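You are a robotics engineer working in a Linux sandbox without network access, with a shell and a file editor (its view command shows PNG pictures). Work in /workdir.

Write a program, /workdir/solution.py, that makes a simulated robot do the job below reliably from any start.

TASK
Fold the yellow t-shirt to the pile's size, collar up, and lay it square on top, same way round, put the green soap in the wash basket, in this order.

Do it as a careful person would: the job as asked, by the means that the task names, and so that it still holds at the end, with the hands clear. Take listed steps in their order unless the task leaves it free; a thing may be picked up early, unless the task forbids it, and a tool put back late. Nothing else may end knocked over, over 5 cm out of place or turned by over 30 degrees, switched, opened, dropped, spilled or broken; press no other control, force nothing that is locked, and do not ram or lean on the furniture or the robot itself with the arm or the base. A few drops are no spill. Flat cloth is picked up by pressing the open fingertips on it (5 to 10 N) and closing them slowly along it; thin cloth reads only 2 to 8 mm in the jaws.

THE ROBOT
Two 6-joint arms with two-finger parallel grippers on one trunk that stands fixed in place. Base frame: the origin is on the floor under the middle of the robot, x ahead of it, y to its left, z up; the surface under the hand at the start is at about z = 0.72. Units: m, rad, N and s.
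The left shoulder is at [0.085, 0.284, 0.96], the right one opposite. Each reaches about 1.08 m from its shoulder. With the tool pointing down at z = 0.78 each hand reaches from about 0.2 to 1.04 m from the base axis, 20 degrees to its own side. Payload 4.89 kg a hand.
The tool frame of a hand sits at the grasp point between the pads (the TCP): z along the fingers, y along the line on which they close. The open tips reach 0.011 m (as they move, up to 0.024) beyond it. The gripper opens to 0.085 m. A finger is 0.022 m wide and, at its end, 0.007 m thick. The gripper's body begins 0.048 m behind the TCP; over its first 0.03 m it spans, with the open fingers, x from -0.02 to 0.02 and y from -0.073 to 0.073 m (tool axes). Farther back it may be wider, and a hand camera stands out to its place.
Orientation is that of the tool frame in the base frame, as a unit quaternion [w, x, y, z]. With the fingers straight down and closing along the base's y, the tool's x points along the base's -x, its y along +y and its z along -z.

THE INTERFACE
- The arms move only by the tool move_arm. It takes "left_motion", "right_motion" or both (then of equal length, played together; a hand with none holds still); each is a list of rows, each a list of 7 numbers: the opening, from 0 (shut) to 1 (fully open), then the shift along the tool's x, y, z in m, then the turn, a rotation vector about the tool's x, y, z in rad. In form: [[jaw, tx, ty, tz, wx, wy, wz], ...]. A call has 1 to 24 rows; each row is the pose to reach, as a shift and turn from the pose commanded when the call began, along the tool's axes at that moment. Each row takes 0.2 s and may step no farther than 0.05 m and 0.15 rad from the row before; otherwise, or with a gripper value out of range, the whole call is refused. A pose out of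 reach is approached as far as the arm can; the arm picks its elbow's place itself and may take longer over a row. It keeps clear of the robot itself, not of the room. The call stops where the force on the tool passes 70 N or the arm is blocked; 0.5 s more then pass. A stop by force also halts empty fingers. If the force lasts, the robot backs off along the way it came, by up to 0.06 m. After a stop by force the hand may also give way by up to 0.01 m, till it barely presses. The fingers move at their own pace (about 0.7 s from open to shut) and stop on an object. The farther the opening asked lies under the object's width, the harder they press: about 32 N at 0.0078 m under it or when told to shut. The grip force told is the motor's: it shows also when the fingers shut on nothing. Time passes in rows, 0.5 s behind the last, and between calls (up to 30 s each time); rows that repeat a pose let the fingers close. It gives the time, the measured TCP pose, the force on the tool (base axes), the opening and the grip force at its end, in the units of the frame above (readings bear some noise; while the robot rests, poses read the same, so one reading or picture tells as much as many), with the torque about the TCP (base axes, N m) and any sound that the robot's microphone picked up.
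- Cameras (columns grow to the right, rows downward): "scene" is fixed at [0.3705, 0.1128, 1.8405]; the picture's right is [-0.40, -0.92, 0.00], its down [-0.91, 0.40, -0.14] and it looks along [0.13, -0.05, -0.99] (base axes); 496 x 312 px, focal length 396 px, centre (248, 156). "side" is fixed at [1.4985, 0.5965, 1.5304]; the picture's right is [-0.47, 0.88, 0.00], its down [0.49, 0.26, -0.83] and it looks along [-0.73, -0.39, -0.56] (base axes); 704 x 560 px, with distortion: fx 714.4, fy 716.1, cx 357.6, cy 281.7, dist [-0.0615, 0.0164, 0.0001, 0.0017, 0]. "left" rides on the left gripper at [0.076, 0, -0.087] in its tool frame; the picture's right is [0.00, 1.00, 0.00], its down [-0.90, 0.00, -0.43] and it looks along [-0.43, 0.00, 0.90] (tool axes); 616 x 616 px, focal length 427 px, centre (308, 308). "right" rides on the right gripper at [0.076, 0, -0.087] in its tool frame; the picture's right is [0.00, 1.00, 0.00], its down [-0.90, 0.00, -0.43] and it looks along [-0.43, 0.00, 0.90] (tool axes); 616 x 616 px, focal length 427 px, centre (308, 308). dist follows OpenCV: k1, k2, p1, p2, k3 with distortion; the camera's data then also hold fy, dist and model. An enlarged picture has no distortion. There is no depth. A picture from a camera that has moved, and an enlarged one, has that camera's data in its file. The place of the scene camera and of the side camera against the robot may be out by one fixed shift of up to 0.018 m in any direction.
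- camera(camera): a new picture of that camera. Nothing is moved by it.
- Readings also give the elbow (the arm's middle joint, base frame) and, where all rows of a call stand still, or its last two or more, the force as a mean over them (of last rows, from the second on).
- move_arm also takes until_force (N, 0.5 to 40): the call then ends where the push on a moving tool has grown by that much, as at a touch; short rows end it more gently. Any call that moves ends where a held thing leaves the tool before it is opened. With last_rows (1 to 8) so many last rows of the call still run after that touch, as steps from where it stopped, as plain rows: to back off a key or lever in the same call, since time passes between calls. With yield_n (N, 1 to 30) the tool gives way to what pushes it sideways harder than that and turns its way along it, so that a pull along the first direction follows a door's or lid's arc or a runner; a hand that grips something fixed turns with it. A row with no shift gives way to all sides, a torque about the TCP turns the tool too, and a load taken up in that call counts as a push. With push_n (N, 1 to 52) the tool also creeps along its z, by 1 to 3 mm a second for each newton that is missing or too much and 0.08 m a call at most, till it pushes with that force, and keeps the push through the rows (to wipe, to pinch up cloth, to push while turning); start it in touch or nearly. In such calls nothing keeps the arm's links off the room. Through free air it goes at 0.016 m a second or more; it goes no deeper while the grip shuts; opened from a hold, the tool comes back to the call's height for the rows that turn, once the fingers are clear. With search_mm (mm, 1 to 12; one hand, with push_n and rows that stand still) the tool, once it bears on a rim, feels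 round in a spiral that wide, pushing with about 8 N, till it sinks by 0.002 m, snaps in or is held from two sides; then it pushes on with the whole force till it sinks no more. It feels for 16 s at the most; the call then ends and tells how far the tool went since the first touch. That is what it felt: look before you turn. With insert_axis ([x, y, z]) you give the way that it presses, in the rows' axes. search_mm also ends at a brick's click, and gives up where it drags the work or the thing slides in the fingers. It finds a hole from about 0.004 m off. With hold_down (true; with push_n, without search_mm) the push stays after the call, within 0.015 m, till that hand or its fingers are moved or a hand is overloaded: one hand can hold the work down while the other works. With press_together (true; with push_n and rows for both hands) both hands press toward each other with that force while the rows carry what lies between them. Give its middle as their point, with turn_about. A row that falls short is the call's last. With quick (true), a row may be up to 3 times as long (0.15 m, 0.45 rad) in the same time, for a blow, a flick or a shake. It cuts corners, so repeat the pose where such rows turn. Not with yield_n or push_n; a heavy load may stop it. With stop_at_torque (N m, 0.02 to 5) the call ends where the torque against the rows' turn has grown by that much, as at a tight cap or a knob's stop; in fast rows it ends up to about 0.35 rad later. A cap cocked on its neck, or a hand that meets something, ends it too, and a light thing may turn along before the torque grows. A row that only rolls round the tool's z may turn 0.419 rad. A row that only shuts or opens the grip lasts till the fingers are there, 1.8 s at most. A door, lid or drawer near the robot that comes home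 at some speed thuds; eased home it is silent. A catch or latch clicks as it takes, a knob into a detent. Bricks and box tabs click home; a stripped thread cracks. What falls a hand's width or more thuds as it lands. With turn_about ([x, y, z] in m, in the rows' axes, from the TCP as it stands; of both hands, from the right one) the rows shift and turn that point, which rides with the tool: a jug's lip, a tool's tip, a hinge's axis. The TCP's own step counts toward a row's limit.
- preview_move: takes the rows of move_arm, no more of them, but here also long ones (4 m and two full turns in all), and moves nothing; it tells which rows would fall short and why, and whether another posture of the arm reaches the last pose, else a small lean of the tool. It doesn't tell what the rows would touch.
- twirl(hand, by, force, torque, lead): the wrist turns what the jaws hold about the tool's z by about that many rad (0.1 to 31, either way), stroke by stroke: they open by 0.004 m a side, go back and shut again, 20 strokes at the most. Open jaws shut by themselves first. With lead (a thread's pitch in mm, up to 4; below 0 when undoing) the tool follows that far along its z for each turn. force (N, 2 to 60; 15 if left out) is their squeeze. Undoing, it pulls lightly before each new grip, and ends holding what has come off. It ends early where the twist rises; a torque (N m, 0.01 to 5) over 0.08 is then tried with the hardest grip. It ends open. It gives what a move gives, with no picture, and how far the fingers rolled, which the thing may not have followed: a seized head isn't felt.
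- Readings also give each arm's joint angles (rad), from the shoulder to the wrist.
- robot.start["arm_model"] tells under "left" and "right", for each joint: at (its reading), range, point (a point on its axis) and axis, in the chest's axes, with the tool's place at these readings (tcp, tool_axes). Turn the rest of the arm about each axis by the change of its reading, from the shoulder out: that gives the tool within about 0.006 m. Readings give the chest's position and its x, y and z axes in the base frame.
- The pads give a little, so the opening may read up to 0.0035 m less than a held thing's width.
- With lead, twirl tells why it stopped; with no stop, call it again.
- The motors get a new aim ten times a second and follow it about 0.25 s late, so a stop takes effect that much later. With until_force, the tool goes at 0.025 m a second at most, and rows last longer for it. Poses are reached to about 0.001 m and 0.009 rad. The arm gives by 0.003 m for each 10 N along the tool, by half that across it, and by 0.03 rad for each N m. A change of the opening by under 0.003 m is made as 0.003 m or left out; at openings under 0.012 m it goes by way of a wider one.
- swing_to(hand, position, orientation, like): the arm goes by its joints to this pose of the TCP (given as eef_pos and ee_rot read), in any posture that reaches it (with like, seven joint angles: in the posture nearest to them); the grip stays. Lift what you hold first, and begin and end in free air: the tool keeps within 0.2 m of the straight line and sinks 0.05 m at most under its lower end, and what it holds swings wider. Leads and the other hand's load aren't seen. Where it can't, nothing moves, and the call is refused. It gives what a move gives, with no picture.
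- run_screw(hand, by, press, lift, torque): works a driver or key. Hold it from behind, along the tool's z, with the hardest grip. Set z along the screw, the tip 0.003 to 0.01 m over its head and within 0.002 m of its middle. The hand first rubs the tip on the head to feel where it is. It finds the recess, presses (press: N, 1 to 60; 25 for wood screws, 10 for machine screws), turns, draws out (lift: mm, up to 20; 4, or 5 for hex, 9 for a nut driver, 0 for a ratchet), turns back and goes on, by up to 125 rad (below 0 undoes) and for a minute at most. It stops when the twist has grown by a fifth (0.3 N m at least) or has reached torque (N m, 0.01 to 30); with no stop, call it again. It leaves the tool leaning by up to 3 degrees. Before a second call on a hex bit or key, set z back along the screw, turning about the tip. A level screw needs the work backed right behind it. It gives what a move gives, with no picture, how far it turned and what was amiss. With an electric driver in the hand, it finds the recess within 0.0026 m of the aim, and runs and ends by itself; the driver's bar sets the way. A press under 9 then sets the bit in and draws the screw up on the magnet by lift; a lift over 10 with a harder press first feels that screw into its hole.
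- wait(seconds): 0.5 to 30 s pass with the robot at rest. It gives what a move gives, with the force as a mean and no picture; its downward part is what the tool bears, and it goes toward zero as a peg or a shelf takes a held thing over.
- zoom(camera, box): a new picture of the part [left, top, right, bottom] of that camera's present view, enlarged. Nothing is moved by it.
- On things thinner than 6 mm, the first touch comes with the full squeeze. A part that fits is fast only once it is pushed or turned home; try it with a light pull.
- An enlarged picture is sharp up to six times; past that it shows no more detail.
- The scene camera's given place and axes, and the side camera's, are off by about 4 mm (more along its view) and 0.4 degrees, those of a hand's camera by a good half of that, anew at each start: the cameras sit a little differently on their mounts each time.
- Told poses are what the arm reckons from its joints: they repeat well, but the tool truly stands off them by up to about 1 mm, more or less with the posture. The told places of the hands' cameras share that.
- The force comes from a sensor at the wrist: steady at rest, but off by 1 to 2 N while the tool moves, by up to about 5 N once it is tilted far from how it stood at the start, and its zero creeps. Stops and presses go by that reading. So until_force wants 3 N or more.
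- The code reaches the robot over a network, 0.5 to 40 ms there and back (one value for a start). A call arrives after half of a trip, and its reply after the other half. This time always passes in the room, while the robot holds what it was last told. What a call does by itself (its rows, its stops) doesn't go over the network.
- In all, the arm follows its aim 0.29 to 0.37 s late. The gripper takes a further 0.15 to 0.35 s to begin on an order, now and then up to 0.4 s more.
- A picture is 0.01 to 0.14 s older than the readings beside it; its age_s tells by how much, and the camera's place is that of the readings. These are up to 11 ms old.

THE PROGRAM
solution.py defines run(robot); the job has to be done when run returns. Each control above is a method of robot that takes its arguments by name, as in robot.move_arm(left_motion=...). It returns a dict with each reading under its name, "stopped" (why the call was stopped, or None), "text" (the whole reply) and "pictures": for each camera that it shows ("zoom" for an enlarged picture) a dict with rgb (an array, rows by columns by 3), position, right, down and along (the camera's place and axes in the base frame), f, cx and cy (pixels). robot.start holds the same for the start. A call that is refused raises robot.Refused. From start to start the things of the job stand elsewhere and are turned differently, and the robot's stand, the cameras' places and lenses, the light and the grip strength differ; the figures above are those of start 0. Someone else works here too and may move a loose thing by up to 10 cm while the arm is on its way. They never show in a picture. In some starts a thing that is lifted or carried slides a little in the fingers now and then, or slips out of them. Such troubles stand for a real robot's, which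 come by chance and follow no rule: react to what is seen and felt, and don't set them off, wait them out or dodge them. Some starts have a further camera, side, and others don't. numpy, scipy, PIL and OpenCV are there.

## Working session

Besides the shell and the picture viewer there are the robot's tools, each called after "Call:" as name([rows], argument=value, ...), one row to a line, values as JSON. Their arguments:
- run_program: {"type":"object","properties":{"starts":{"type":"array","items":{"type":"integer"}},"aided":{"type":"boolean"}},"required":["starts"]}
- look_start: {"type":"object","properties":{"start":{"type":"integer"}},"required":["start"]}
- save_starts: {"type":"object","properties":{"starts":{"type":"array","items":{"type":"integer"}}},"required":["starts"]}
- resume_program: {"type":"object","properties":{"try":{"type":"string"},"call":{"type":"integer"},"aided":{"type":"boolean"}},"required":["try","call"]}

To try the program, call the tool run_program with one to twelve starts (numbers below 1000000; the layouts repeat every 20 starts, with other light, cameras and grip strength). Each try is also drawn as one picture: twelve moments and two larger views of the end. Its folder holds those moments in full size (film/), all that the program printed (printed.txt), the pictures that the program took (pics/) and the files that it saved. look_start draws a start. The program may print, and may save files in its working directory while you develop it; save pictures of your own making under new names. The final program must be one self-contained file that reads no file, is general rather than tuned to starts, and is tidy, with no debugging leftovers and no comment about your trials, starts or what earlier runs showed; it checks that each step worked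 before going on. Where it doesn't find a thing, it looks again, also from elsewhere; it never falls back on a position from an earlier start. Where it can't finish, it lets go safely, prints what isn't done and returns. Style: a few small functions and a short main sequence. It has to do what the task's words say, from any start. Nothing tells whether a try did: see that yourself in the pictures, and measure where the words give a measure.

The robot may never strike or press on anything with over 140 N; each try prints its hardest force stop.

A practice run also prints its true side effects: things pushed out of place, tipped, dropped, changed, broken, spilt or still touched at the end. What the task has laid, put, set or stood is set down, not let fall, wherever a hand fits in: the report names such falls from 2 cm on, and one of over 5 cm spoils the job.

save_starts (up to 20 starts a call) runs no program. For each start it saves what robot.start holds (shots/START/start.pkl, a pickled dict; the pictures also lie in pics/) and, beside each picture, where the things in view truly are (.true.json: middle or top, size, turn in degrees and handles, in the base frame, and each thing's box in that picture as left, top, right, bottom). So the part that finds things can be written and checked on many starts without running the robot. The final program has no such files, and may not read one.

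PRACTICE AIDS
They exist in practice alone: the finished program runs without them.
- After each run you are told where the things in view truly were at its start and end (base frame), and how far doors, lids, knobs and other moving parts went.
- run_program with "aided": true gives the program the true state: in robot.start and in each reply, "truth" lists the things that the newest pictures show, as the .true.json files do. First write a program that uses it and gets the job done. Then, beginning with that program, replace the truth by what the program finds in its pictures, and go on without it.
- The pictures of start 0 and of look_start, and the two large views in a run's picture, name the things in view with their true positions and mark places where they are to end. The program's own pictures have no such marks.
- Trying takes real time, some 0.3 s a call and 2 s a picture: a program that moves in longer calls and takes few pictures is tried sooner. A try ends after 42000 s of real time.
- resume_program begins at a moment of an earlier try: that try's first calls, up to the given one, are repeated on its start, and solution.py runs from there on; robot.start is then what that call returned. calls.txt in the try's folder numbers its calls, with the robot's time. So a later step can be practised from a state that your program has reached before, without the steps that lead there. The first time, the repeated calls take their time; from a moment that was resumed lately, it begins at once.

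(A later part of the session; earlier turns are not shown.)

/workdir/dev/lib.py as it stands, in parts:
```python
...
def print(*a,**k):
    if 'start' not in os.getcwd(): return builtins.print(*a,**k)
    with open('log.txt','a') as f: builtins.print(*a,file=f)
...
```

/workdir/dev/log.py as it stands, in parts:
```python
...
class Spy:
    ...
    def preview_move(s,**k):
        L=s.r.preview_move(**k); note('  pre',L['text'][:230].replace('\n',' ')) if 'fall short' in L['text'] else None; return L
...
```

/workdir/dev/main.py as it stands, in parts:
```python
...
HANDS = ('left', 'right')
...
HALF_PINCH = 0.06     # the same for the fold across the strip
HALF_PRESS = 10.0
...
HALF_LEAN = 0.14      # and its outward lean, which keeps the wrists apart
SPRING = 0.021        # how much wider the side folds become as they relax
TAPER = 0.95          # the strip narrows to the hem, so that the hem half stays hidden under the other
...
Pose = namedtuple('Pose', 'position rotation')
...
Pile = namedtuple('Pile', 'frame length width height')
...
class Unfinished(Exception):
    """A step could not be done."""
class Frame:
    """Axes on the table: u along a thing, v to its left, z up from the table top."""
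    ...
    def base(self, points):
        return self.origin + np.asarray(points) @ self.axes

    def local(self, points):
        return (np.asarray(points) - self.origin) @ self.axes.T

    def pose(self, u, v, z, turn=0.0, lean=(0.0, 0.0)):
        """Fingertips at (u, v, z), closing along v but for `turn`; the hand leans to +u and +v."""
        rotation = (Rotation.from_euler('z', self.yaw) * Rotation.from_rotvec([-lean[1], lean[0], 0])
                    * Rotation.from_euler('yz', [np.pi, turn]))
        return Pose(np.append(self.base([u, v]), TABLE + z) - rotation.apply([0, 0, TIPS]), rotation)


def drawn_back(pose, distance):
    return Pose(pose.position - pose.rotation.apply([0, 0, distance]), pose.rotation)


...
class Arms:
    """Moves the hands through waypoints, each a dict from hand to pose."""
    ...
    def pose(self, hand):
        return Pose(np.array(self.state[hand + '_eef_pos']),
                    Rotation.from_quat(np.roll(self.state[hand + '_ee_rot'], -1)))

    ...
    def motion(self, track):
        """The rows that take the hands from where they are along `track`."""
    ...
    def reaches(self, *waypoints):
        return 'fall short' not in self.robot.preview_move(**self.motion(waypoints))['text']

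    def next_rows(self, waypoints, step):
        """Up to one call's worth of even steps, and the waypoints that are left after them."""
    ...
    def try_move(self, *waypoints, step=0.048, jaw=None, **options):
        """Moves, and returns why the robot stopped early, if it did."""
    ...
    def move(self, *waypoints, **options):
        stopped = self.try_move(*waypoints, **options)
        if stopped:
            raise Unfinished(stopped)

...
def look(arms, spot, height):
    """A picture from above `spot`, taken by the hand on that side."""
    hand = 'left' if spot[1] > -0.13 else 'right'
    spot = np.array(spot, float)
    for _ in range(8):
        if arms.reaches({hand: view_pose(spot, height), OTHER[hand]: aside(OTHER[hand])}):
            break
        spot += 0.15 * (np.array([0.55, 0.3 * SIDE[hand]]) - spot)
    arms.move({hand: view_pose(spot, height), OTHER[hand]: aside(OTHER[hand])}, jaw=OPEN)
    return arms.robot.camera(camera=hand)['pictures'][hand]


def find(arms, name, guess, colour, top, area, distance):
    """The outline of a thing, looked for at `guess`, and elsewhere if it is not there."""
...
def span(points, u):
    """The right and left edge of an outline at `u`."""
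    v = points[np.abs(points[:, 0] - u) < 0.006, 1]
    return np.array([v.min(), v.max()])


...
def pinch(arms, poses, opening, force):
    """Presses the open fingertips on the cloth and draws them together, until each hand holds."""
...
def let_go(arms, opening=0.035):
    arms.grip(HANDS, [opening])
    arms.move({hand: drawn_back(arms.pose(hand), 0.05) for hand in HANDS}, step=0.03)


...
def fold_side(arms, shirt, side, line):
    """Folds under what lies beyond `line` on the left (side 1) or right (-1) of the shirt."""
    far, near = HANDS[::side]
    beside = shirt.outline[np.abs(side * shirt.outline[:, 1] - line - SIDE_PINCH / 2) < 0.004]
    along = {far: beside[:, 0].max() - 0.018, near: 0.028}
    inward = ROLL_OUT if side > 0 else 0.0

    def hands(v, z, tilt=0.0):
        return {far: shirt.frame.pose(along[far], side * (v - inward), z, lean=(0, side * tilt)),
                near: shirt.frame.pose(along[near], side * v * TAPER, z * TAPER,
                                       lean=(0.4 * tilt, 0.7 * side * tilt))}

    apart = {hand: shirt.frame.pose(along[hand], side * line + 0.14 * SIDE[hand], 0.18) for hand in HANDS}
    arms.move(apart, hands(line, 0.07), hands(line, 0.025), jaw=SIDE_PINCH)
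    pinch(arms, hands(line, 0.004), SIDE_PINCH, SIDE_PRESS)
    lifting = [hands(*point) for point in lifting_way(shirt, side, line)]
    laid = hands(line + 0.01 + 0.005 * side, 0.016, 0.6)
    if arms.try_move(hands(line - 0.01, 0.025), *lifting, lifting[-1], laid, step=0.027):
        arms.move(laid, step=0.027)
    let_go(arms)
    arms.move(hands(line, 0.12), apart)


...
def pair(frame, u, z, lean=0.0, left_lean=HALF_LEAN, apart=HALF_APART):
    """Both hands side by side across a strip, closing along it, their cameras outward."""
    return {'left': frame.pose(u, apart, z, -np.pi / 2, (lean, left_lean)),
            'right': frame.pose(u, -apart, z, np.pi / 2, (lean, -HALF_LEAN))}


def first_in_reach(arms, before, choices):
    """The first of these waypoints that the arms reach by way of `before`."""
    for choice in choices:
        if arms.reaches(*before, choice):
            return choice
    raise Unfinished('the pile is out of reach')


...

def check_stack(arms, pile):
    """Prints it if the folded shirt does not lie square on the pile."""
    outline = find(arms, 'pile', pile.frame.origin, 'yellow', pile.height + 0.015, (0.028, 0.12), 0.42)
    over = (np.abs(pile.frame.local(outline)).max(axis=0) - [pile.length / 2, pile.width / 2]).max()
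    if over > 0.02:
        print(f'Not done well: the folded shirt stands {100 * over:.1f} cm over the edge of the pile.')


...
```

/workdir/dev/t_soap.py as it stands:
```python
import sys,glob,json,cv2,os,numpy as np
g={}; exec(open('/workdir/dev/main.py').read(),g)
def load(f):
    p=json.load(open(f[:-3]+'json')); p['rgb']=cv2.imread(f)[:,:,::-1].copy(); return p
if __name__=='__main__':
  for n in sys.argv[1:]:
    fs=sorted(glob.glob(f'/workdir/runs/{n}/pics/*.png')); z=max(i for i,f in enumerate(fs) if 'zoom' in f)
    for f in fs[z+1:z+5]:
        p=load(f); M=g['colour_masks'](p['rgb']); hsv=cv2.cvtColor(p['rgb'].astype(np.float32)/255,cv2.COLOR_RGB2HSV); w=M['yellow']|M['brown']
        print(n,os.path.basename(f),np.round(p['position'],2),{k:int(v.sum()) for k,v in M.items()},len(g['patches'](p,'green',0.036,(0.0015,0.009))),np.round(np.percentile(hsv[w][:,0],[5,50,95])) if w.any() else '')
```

View /workdir/runs/019_start10012/film/10_105s.png

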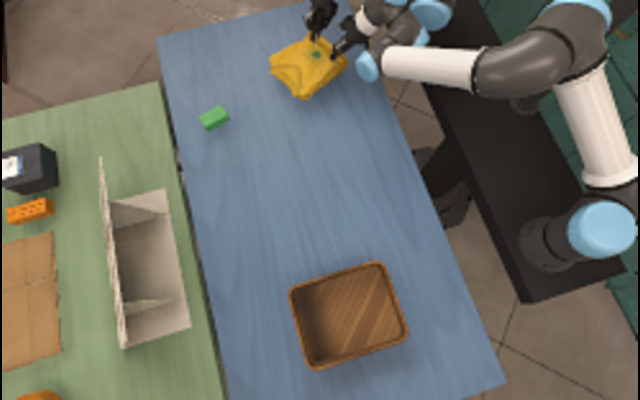

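```bash
cd /workdir; cat > dev/d1.py <<'E'

def run(robot):
    arms = Arms(robot); arms.jaw = {h: 0.0 for h in HANDS}
    for h in HANDS: print(h, np.round(arms.pose(h).position, 4), arms.state[h + '_joint angles'], arms.state[h + '_opening'])
    G = Frame(ORIGIN, YAW); L, H = LENGTH, HEIGHT
    end = -L / 2 + HALF_PINCH / 2 - 0.005
    now = {h: arms.pose(h) for h in HANDS}
    touching = {h: Pose(p.position - [0, 0, 0.03], p.rotation) for h, p in now.items()}
    for lean in ((-0.4, 0.14), (-0.4, 0.25), (-0.4, 0.4), (-0.1, 0.14)):
        for du in (0, 0.012, 0.025, 0.04):
            goal = pair(G, end - du, H + 0.02, *lean)
            a = robot.preview_move(**arms.motion([goal]))['text']
            b = robot.preview_move(**arms.motion(arms.next_rows([touching, goal], 0.025)[0]))['text']
            print(lean, du, '\n   LONG ', a[:420].replace('\n', ' '), '\n   STEPS', b[:420].replace('\n', ' '))
E
python - <<'E'
import sys; sys.path.insert(0,'/workdir/dev')
from t_soap import load,g
import numpy as np,glob
print(sorted(glob.glob('/workdir/runs/019_start10012/pics/*.png'))[-3:])
p=load('/workdir/runs/019_start10012/pics/039_right.png'); H=0.041
o=[o for o,w in g['patches'](p,'yellow',H-0.012,(0.028,0.075)) if w][0]
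fr,P=g['fit_shirt'](o,g['fit_box'](o).frame.yaw); L,W=np.ptp(P,axis=0); O=fr.base([g['middle'](P)[0],0]); print(O,fr.yaw,L,W)
open('/workdir/solution.py','w').write(open('/workdir/dev/main.py').read()+f"\nORIGIN={O.tolist()}; YAW={fr.yaw}; LENGTH={L}; HEIGHT={H}\n"+open('/workdir/dev/d1.py').read())
E
```

```text
['/workdir/runs/019_start10012/pics/030_left.png', '/workdir/runs/019_start10012/pics/047_left.png', '/workdir/runs/019_start10012/pics/050_right.png']Traceback (most recent call last):
  File "<stdin>", line 5, in <module>
  File "/workdir/dev/t_soap.py", line 4, in load
    p=json.load(open(f[:-3]+'json')); p['rgb']=cv2.imread(f)[:,:,::-1].copy(); return p
                ~~~~^^^^^^^^^^^^^^^
FileNotFoundError: [Errno 2] No such file or directory: '/workdir/runs/019_start10012/pics/039_right.json'
```

Call:
resume_program(try="019_start10012", call=49)

```text
start 10012: the program ran to its end; ended at 136 s after 50 calls; force stops 0; side effects: none; picture: runs/020_start10012/film.png
truly, at the start (base frame, m): yellow t-shirt middle [0.551, 0.03, 0.722], its own corners (two of the hem, then the upper outer ends) [[0.32, 0.197, 0.722], [0.32, -0.136, 0.722], [0.666, -0.222, 0.723], [0.666, 0.282, 0.723]], the middle of its top edge [0.754, 0.03, 0.722], 100% lying open; green soap middle [0.86, -0.274, 0.738], turned -164.0 degrees; wash basket top [0.64, 0.43, 0.726], turned -90.0 degrees; wash basket middle [0.64, 0.43, 0.75], turned -90.0 degrees; folded yellow t-shirt middle [0.501, -0.367, 0.751], turned -65.0 degrees; folded yellow t-shirt middle [0.514, -0.371, 0.73], turned -67.0 degrees
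truly, at the end (base frame, m): yellow t-shirt middle [0.639, -0.31, 0.763], its own corners (two of the hem, then the upper outer ends) [[0.594, -0.22, 0.727], [0.636, -0.394, 0.728], [0.645, -0.29, 0.73], [0.628, -0.325, 0.725]], the middle of its top edge [0.667, -0.336, 0.722], 16% lying open; green soap middle [0.86, -0.274, 0.738], turned -164.0 degrees; wash basket top [0.64, 0.43, 0.726], turned -90.0 degrees; folded yellow t-shirt middle [0.501, -0.367, 0.751], turned -65.0 degrees; folded yellow t-shirt middle [0.514, -0.371, 0.73], turned -67.0 degrees; wash basket middle [0.64, 0.43, 0.75], turned -90.0 degrees
Not done: folding the t-shirt onto the pile and putting the soap in the wash basket (the pile was not found).
```

```bash
cd /workdir; python - <<'E'
import sys; sys.path.insert(0,'/workdir/dev')
from t_soap import load,g
import numpy as np,glob
p=load('/workdir/runs/019_start10012/pics/050_right.png'); H=0.041
o=[o for o,w in g['patches'](p,'yellow',H-0.012,(0.028,0.075)) if w][0]
fr,P=g['fit_shirt'](o,g['fit_box'](o).frame.yaw); L,W=np.ptp(P,axis=0); O=fr.base([g['middle'](P)[0],0]); print(O,fr.yaw,L,W)
open('/workdir/solution.py','w').write(open('/workdir/dev/main.py').read()+f"\nORIGIN={O.tolist()}; YAW={fr.yaw}; LENGTH={L}; HEIGHT={H}\n"+open('/workdir/dev/d1.py').read())
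E
tail -18 solution.py | cut -c1-150
```

```text
[ 0.5001689 -0.3676777] 0.44426872579161647 0.22344167278685304 0.18673313947653683
        print(f'Not done: {" and ".join(to_do)} ({reason}).')
        let_go_safely(arms)

ORIGIN=[0.5001688953047265, -0.3676776986600714]; YAW=0.44426872579161647; LENGTH=0.22344167278685304; HEIGHT=0.041

def run(robot):
    arms = Arms(robot); arms.jaw = {h: 0.0 for h in HANDS}
    for h in HANDS: print(h, np.round(arms.pose(h).position, 4), arms.state[h + '_joint angles'], arms.state[h + '_opening'])
    G = Frame(ORIGIN, YAW); L, H = LENGTH, HEIGHT
    end = -L / 2 + HALF_PINCH / 2 - 0.005
    now = {h: arms.pose(h) for h in HANDS}
    touching = {h: Pose(p.position - [0, 0, 0.03], p.rotation) for h, p in now.items()}
    for lean in ((-0.4, 0.14), (-0.4, 0.25), (-0.4, 0.4), (-0.1, 0.14)):
        for du in (0, 0.012, 0.025, 0.04):
            goal = pair(G, end - du, H + 0.02, *lean)
            a = robot.preview_move(**arms.motion([goal]))['text']
            b = robot.preview_move(**arms.motion(arms.next_rows([touching, goal], 0.025)[0]))['text']
            print(lean, du, '\n   LONG ', a[:420].replace('\n', ' '), '\n   STEPS', b[:420].replace('\n', ' '))
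```

Call:
resume_program(try="019_start10012", call=49)

```text
start 10012: the program ran to its end; ended at 99 s after 32 calls; force stops 0; side effects: shirt is still touched; picture: runs/021_start10012/film.png
truly, at the start (base frame, m): yellow t-shirt middle [0.551, 0.03, 0.722], its own corners (two of the hem, then the upper outer ends) [[0.32, 0.197, 0.722], [0.32, -0.136, 0.722], [0.666, -0.222, 0.723], [0.666, 0.282, 0.723]], the middle of its top edge [0.754, 0.03, 0.722], 100% lying open; green soap middle [0.86, -0.274, 0.738], turned -164.0 degrees; wash basket top [0.64, 0.43, 0.726], turned -90.0 degrees; wash basket middle [0.64, 0.43, 0.75], turned -90.0 degrees; folded yellow t-shirt middle [0.501, -0.367, 0.751], turned -65.0 degrees; folded yellow t-shirt middle [0.514, -0.371, 0.73], turned -67.0 degrees
truly, at the end (base frame, m): yellow t-shirt middle [0.628, -0.305, 0.91], its own corners (two of the hem, then the upper outer ends) [[0.605, -0.281, 0.799], [0.645, -0.331, 0.799], [0.623, -0.253, 0.865], [0.634, -0.3, 0.873]], the middle of its top edge [0.657, -0.3, 0.806], 9% lying open; green soap middle [0.86, -0.274, 0.738], turned -164.0 degrees; wash basket top [0.64, 0.43, 0.726], turned -90.0 degrees; folded yellow t-shirt middle [0.501, -0.367, 0.751], turned -65.0 degrees; folded yellow t-shirt middle [0.514, -0.371, 0.73], turned -67.0 degrees
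d meet the other arm; short by 0.043 m and 0.035 rad; another posture of the arm reaches the last pose) right hand would fall short: row 1 (row 1: the arm would meet the other arm; short by 0.034 m and 0.0 rad; another posture of the arm reaches the last pose) 
   STEPS left hand would fall short: row 13, 14 (row 13: the arm would meet the other arm; short by 0.015 m and 0.017 rad; another posture of the arm reaches the last pose) right hand would fall short: row 13, 14 (row 13: the arm would meet the other arm; short by 0.012 m and 0.0 rad; another posture of the arm reaches the last pose)
(-0.4, 0.4) 0.025 
   LONG  every row is in reach 
   STEPS left hand would fall short: row 13, 14 (row 13: the arm would meet the other arm; short by 0.01 m and 0.017 rad; no clear posture reaches the last pose from here; it does with the tool turned by [-0.087, 0.227, -0.105] rad about the base axes) right hand would fall short: row 14 (row 14: the arm would meet the other arm; short by 0.013 m and 0.0 rad; another posture of the arm reaches the last pose)
(-0.4, 0.4) 0.04 
   LONG  left hand would fall short: row 1 (row 1: the arm would meet the other arm; short by 0.075 m and 0.052 rad; no clear posture reaches the last pose from here; it does with the tool turned by [-0.087, 0.227, -0.105] rad about the base axes) right hand would fall short: row 1 (row 1: the arm would meet the other arm; short by 0.07 m and 0.0 rad; another posture of the arm reaches the last pose) 
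   STEPS left hand would fall short: row 13, 14 (row 13: the arm would meet the other arm; short by 0.024 m and 0.017 rad; no clear posture reaches the last pose from here; it does with the tool turned by [-0.087, 0.227, -0.105] rad about the base axes) right hand would fall short: row 13, 14 (row 13: the arm would meet the other arm; short by 0.011 m and 0.0 rad; another posture of the arm reaches the last pose)
(-0.1, 0.14) 0 
   LONG  every row is in reach 
   STEPS every row is in reach
(-0.1, 0.14) 0.012 
   LONG  every row is in reach 
   STEPS every row is in reach
(-0.1, 0.14) 0.025 
   LONG  every row is in reach 
   STEPS every row is in reach
(-0.1, 0.14) 0.04 
   LONG  left hand would fall short: row 1 (row 1: the arm would meet the other arm; short by 0.013 m and 0.017 rad; another posture of the arm reaches the last pose) 
   STEPS left hand would fall short: row 15 (row 15: the arm would meet the other arm; short by 0.006 m and 0.0 rad; another posture of the arm reaches the last pose)
```

```bash
cd /workdir; cp dev/main.py solution.py; cut -c1-170 runs/021_start10012/printed.txt
```

```text
left [ 0.5937 -0.2687  1.009 ] [0.852, 0.874, 0.0, 0.768, 1.888, 1.916, -0.321] 0.0068
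right [ 0.635  -0.3575  1.011 ] [-0.281, 0.087, 0.0, 1.939, 2.243, 1.21, -2.25] 0.0065
(-0.4, 0.14) 0 
   LONG  left hand would fall short: row 1 (row 1: the arm would meet the other arm; short by 0.057 m and 0.0 rad; another posture of the arm reaches the last pose) 
   STEPS left hand would fall short: row 12, 13, 14 (row 12: the arm would meet the other arm; short by 0.004 m and 0.0 rad; another posture of the arm reaches the last p
(-0.4, 0.14) 0.012 
   LONG  left hand would fall short: row 1 (row 1: the arm would meet the other arm; short by 0.071 m and 0.0 rad; another posture of the arm reaches the last pose) right
   STEPS left hand would fall short: row 12, 13, 14 (row 12: the arm would meet the other arm; short by 0.017 m and 0.0 rad; another posture of the arm reaches the last p
(-0.4, 0.14) 0.025 
   LONG  left hand would fall short: row 1 (row 1: the arm would meet the other arm; short by 0.085 m and 0.0 rad; no clear posture reaches the last pose from here; it do
   STEPS left hand would fall short: row 12, 13, 14, 15 (row 12: the arm would meet the other arm; short by 0.013 m and 0.0 rad; no clear posture reaches the last pose fr
(-0.4, 0.14) 0.04 
   LONG  left hand would fall short: row 1 (row 1: the arm would meet the other arm; short by 0.101 m and 0.0 rad; no clear posture reaches the last pose from here; it do
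   STEPS left hand would fall short: row 11, 12, 13, 14 (row 11: the arm would meet the other arm; short by 0.003 m and 0.0 rad; no clear posture reaches the last pose fr
(-0.4, 0.25) 0 
   LONG  left hand would fall short: row 1 (row 1: the arm would meet the other arm; short by 0.023 m and 0.017 rad; another posture of the arm reaches the last pose) rig
   STEPS left hand would fall short: row 13, 14 (row 13: the arm would meet the other arm; short by 0.007 m and 0.0 rad; another posture of the arm reaches the last pose)
(-0.4, 0.25) 0.012 
   LONG  left hand would fall short: row 1 (row 1: the arm would meet the other arm; short by 0.036 m and 0.017 rad; another posture of the arm reaches the last pose) rig
   STEPS left hand would fall short: row 13, 14 (row 13: the arm would meet the other arm; short by 0.021 m and 0.0 rad; another posture of the arm reaches the last pose)
(-0.4, 0.25) 0.025 
   LONG  left hand would fall short: row 1 (row 1: the arm would meet the other arm; short by 0.059 m and 0.017 rad; no clear posture reaches the last pose from here; it 
   STEPS every row is in reach
(-0.4, 0.25) 0.04 
   LONG  left hand would fall short: row 1 (row 1: the arm would meet the other arm; short by 0.075 m and 0.035 rad; no clear posture reaches the last pose from here; it 
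   STEPS left hand would fall short: row 13, 14 (row 13: the arm would meet the other arm; short by 0.024 m and 0.017 rad; no clear posture reaches the last pose from her
(-0.4, 0.4) 0 
   LONG  left hand would fall short: row 1 (row 1: the arm would meet the other arm; short by 0.027 m and 0.017 rad; another posture of the arm reaches the last pose) rig
   STEPS left hand would fall short: row 14 (row 14: the arm would meet the other arm; short by 0.018 m and 0.017 rad; another posture of the arm reaches the last pose) r
(-0.4, 0.4) 0.012 
   LONG  left hand would fall short: row 1 (row 1: the arm would meet the other arm; short by 0.043 m and 0.035 rad; another posture of the arm reaches the last pose) rig
   STEPS left hand would fall short: row 13, 14 (row 13: the arm would meet the other arm; short by 0.015 m and 0.017 rad; another posture of the arm reaches the last pos
(-0.4, 0.4) 0.025 
   LONG  every row is in reach 
   STEPS left hand would fall short: row 13, 14 (row 13: the arm would meet the other arm; short by 0.01 m and 0.017 rad; no clear posture reaches the last pose from here
(-0.4, 0.4) 0.04 
   LONG  left hand would fall short: row 1 (row 1: the arm would meet the other arm; short by 0.075 m and 0.052 rad; no clear posture reaches the last pose from here; it 
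   STEPS left hand would fall short: row 13, 14 (row 13: the arm would meet the other arm; short by 0.024 m and 0.017 rad; no clear posture reaches the last pose from her
(-0.1, 0.14) 0 
   LONG  every row is in reach 
   STEPS every row is in reach
(-0.1, 0.14) 0.012 
   LONG  every row is in reach 
   STEPS every row is in reach
(-0.1, 0.14) 0.025 
   LONG  every row is in reach 
   STEPS every row is in reach
(-0.1, 0.14) 0.04 
   LONG  left hand would fall short: row 1 (row 1: the arm would meet the other arm; short by 0.013 m and 0.017 rad; another posture of the arm reaches the last pose) 
   STEPS left hand would fall short: row 15 (row 15: the arm would meet the other arm; short by 0.006 m and 0.0 rad; another posture of the arm reaches the last pose)
```

```bash
cd /workdir; python - <<'E'
s=open('dev/main.py').read()
a=s.index('def first_in_reach'); b=s.index('def check_stack')
new='''def postures(arms, before, frame, u, z, leans, spare):
    """The pairs at (u, z) with these leans, first those that stay in reach up to `spare` beyond."""
    def falls_short(lean):
        return [not arms.reaches(*before, pair(frame, u + share * spare, z, *lean)) for share in (0, 0.5, 1)]

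    return [pair(frame, u, z, *lean) for lean in sorted(leans, key=falls_short)]


def move_to_any(arms, choices, via=(), step=0.035):
    """Goes to the first of these waypoints, or on to the next if the arms are in each other's way."""
    for choice in choices[:4]:
        stopped = arms.try_move(*via, choice, step=step)
        if not stopped:
            return choice
        if 'blocked' not in stopped:
            break
        via = ()
    raise Unfinished(stopped)


def check_grip(arms):
    if not all(map(arms.holds, HANDS)):
        raise Unfinished('the shirt slipped out of the fingers')


def fold_onto_pile(arms, strip, pile):
    """Lifts the strip by its middle and lays it, the hem half under, on the pile."""
    upper = pile.length + 0.004
    u = strip.outline[:, 0].max() - upper
    fold = Frame(strip.frame.base([u, span(strip.outline, u).mean()]), strip.frame.yaw)
    hanging = upper - HALF_PINCH / 2
    high = pile.height + hanging + 0.03
    end = -pile.length / 2 + HALF_PINCH / 2 - 0.005
    lifted = pair(fold, 0, high)

    arms.move(pair(fold, 0, 0.18, apart=0.14), pair(fold, 0, 0.08), pair(fold, 0, 0.035), jaw=HALF_PINCH)
    starts = postures(arms, [lifted], pile.frame, end + hanging + 0.025, high, CARRYING_LEANS, 0.005)
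    ends = postures(arms, [lifted, starts[0]], pile.frame, end, pile.height + 0.02, LAYING_LEANS, -0.025)
    pinch(arms, pair(fold, 0, 0.01), HALF_PINCH, HALF_PRESS)
    arms.move(pair(fold, 0, 0.03), lifted, step=0.035)
    check_grip(arms)
    above = move_to_any(arms, starts)
    check_grip(arms)
    touching = {hand: Pose(pose.position - [0, 0, 0.03], pose.rotation) for hand, pose in above.items()}
    move_to_any(arms, ends, via=[touching], step=0.025)
    let_go(arms, 0.04)
    arms.move(above)


'''
s=s[:a]+new+s[b:]
old="SPRING = 0.021 "
s=s.replace(old,"""CARRYING_LEANS = [(-0.4, out) for out in (HALF_LEAN, 0.3, 0.5, 0.7)]    # forward, and the left hand's outward
LAYING_LEANS = [(lean, out) for lean in (-0.4, -0.1, 0.2, 0.4, 0.6, 0.8) for out in (HALF_LEAN, 0.4)]
"""+old,1)
old="    arms.move({hand: drawn_back(arms.pose(hand), 0.05) for hand in HANDS}, step=0.03)"
assert old in s
s=s.replace(old,old.replace('arms.move','arms.try_move'))
open('dev/main.py','w').write(s)
E
awk 'length>110' dev/main.py; SRC=dev/main.py python dev/fake2.py 7 12 17 3 2>&1 | grep -v w3 | tail
cat > dev/d2.py <<'E'

def run(robot):
    arms = Arms(robot); arms.jaw = {h: 0.0 for h in HANDS}
    pile = Pile(Frame([0.50017, -0.36768], 0.44427), 0.22344, 0.18673, 0.041)
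    end = -pile.length / 2 + HALF_PINCH / 2 - 0.005
    above = {h: arms.pose(h) for h in HANDS}
    for lean in LAYING_LEANS:
        print(lean, [arms.reaches(pair(pile.frame, end - d, pile.height + 0.02, *lean)) for d in (0, 0.0125, 0.025)])
    real = arms.try_move
    def spy(*a, **k):
        r = real(*a, **k); print('move ->', r, round(arms.state['time_s'], 1)); return r
    arms.try_move = spy
    ends = [pair(pile.frame, end, pile.height + 0.02, *lean) for lean in ((-0.4, 0.4), (-0.1, 0.14), (-0.1, 0.4))]
    touching = {hand: Pose(pose.position - [0, 0, 0.03], pose.rotation) for hand, pose in above.items()}
    move_to_any(arms, ends, via=[touching], step=0.025)
    let_go(arms, 0.04)
    arms.move(above)
    outline = find(arms, 'pile', pile.frame.origin, 'yellow', pile.height + 0.015, (0.028, 0.12), 0.42)
    P = pile.frame.local(outline); print(np.round(P.min(0), 3), np.round(P.max(0), 3))
E
cat dev/main.py dev/d2.py > solution.py; python -c "import ast;ast.parse(open('/workdir/solution.py').read())" && tail -3 solution.py
```

```text
layout 7
  t=135 calls 68 soap [0.54 0.33 0.74]
layout 12
  t=132 calls 65 soap [0.64 0.43 0.74]
layout 17
  t=137 calls 68 soap [0.59 0.33 0.74]
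layout 3
  t=136 calls 64 soap [0.64 0.38 0.74]
    arms.move(above)
    outline = find(arms, 'pile', pile.frame.origin, 'yellow', pile.height + 0.015, (0.028, 0.12), 0.42)
    P = pile.frame.local(outline); print(np.round(P.min(0), 3), np.round(P.max(0), 3))
```

Call:
resume_program(try="019_start10012", call=49)

```text
start 10012: the program ran to its end; ended at 113 s after 44 calls; force stops 0; side effects: none; picture: runs/022_start10012/film.png
truly, at the start (base frame, m): yellow t-shirt middle [0.551, 0.03, 0.722], its own corners (two of the hem, then the upper outer ends) [[0.32, 0.197, 0.722], [0.32, -0.136, 0.722], [0.666, -0.222, 0.723], [0.666, 0.282, 0.723]], the middle of its top edge [0.754, 0.03, 0.722], 100% lying open; green soap middle [0.86, -0.274, 0.738], turned -164.0 degrees; wash basket top [0.64, 0.43, 0.726], turned -90.0 degrees; wash basket middle [0.64, 0.43, 0.75], turned -90.0 degrees; folded yellow t-shirt middle [0.501, -0.367, 0.751], turned -65.0 degrees; folded yellow t-shirt middle [0.514, -0.371, 0.73], turned -67.0 degrees
truly, at the end (base frame, m): yellow t-shirt middle [0.487, -0.37, 0.775], its own corners (two of the hem, then the upper outer ends) [[0.56, -0.292, 0.766], [0.594, -0.352, 0.772], [0.509, -0.302, 0.783], [0.507, -0.363, 0.785]], the middle of its top edge [0.587, -0.323, 0.765], 27% lying open; green soap middle [0.86, -0.274, 0.738], turned -164.0 degrees; wash basket top [0.64, 0.43, 0.726], turned -90.0 degrees; wash basket middle [0.64, 0.43, 0.75], turned -90.0 degrees; folded yellow t-shirt middle [0.501, -0.367, 0.751], turned -65.0 degrees; folded yellow t-shirt middle [0.514, -0.371, 0.73], turned -67.0 degrees
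(-0.4, 0.14) [False, False, False]
(-0.4, 0.4) [False, False, True]
(-0.1, 0.14) [True, True, True]
(-0.1, 0.4) [True, True, True]
(0.2, 0.14) [True, True, True]
(0.2, 0.4) [True, True, True]
(0.4, 0.14) [True, True, True]
(0.4, 0.4) [True, True, True]
(0.6, 0.14) [True, True, True]
(0.6, 0.4) [True, True, True]
(0.8, 0.14) [True, True, True]
(0.8, 0.4) [True, True, True]
move -> stopped in row 14 (left hand): the arm was blocked (arm near the other arm); the commanded pose is now the measured one 102.1
move -> None 103.7
move -> None 106.2
move -> None 108.9
move -> None 112.9
[-0.116 -0.095] [0.112 0.099]
```

```bash
cd /workdir; cp dev/main.py solution.py; cp dev/main.py dev/main_023.py; diff dev/main_019.py solution.py | head -120; sed -n 14,42p solution.py
```

```text
28a29,30
> CARRYING_LEANS = [(-0.4, out) for out in (HALF_LEAN, 0.3, 0.5, 0.7)]    # forward, and the left hand's outward
> LAYING_LEANS = [(lean, out) for lean in (-0.4, -0.1, 0.2, 0.4, 0.6, 0.8) for out in (HALF_LEAN, 0.4)]
356c358
<     arms.move({hand: drawn_back(arms.pose(hand), 0.05) for hand in HANDS}, step=0.03)
---
>     arms.try_move({hand: drawn_back(arms.pose(hand), 0.05) for hand in HANDS}, step=0.03)
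419,422c421,433
< def first_in_reach(arms, before, choices):
<     """The first of these waypoints that the arms reach by way of `before`."""
<     for choice in choices:
<         if arms.reaches(*before, choice):
---
> def postures(arms, before, frame, u, z, leans, spare):
>     """The pairs at (u, z) with these leans, first those that stay in reach up to `spare` beyond."""
>     def falls_short(lean):
>         return [not arms.reaches(*before, pair(frame, u + share * spare, z, *lean)) for share in (0, 0.5, 1)]
> 
>     return [pair(frame, u, z, *lean) for lean in sorted(leans, key=falls_short)]
> 
> 
> def move_to_any(arms, choices, via=(), step=0.035):
>     """Goes to the first of these waypoints, or on to the next if the arms are in each other's way."""
>     for choice in choices[:4]:
>         stopped = arms.try_move(*via, choice, step=step)
>         if not stopped:
424c435,438
<     raise Unfinished('the pile is out of reach')
---
>         if 'blocked' not in stopped:
>             break
>         via = ()
>     raise Unfinished(stopped)
427,428c441
< def carry_cloth(arms, *waypoints, step=0.035):
<     arms.move(*waypoints, step=step)
---
> def check_grip(arms):
441,443d453
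<     start = end + hanging + 0.025
< 
<     arms.move(pair(fold, 0, 0.18, apart=0.14), pair(fold, 0, 0.08), pair(fold, 0, 0.035), jaw=HALF_PINCH)
445,450d454
<     above = first_in_reach(arms, [lifted], (pair(pile.frame, start, high, -0.4, out)
<                                             for out in (HALF_LEAN, 0.3, 0.5, 0.7)))
<     leans = [(lean, out) for lean in (-0.4, -0.1, 0.2, 0.4, 0.6, 0.8) for out in (HALF_LEAN, 0.4)]
<     lean = next((lean for lean in leans if arms.reaches(
<         lifted, above, pair(pile.frame, end - 0.025, pile.height + 0.02, *lean))), leans[-1])
<     touching = {hand: Pose(pose.position - [0, 0, 0.03], pose.rotation) for hand, pose in above.items()}
451a456,458
>     arms.move(pair(fold, 0, 0.18, apart=0.14), pair(fold, 0, 0.08), pair(fold, 0, 0.035), jaw=HALF_PINCH)
>     starts = postures(arms, [lifted], pile.frame, end + hanging + 0.025, high, CARRYING_LEANS, 0.005)
>     ends = postures(arms, [lifted, starts[0]], pile.frame, end, pile.height + 0.02, LAYING_LEANS, -0.025)
453,455c460,465
<     carry_cloth(arms, pair(fold, 0, 0.03), lifted)
<     carry_cloth(arms, above)
<     arms.move(touching, pair(pile.frame, end, pile.height + 0.02, *lean), step=0.025)
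---
>     arms.move(pair(fold, 0, 0.03), lifted, step=0.035)
>     check_grip(arms)
>     above = move_to_any(arms, starts)
>     check_grip(arms)
>     touching = {hand: Pose(pose.position - [0, 0, 0.03], pose.rotation) for hand, pose in above.items()}
>     move_to_any(arms, ends, via=[touching], step=0.025)

HANDS = ('left', 'right')
SIDE = {'left': 1, 'right': -1}
OTHER = {'left': 'right', 'right': 'left'}
TABLE = 0.72          # height of the table top
OPEN = 0.085          # widest opening of the jaws
TIPS = 0.024          # how far the nearly shut fingers reach beyond the TCP
CAMERA = np.array([0.076, 0.0, -0.087])   # a hand camera's place in the tool frame
SHEET = 0.0016        # what one pinched sheet of cloth reads in the jaws
SIDE_PINCH = 0.045    # opening from which a side fold is pinched up
SIDE_PRESS = 8.0      # and the force on the fingertips meanwhile
HALF_PINCH = 0.06     # the same for the fold across the strip
HALF_PRESS = 10.0
HALF_APART = 0.046    # each hand's distance from the middle of the strip at that fold
HALF_LEAN = 0.14      # and its outward lean, which keeps the wrists apart
CARRYING_LEANS = [(-0.4, out) for out in (HALF_LEAN, 0.3, 0.5, 0.7)]    # forward, and the left hand's outward
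LAYING_LEANS = [(lean, out) for lean in (-0.4, -0.1, 0.2, 0.4, 0.6, 0.8) for out in (HALF_LEAN, 0.4)]
SPRING = 0.021        # how much wider the side folds become as they relax
TAPER = 0.95          # the strip narrows to the hem, so that the hem half stays hidden under the other
ROLL_OUT = 0.005      # the left shoulder, folded first, relaxes this much more than the right
SOAP_HEIGHT = 0.036
BASKET_HEIGHT = 0.06
LEEWAY = 0.05         # room kept under the carried soap, which may slide down in the fingers
VIEWPOINTS = [(0.52, 0.0), (0.45, -0.4), (0.75, -0.35), (0.62, 0.4), (0.75, 0.0), (0.35, 0.3)]

Pose = namedtuple('Pose', 'position rotation')
Shirt = namedtuple('Shirt', 'frame outline')
Pile = namedtuple('Pile', 'frame length width height')
Box = namedtuple('Box', 'frame length width')
```

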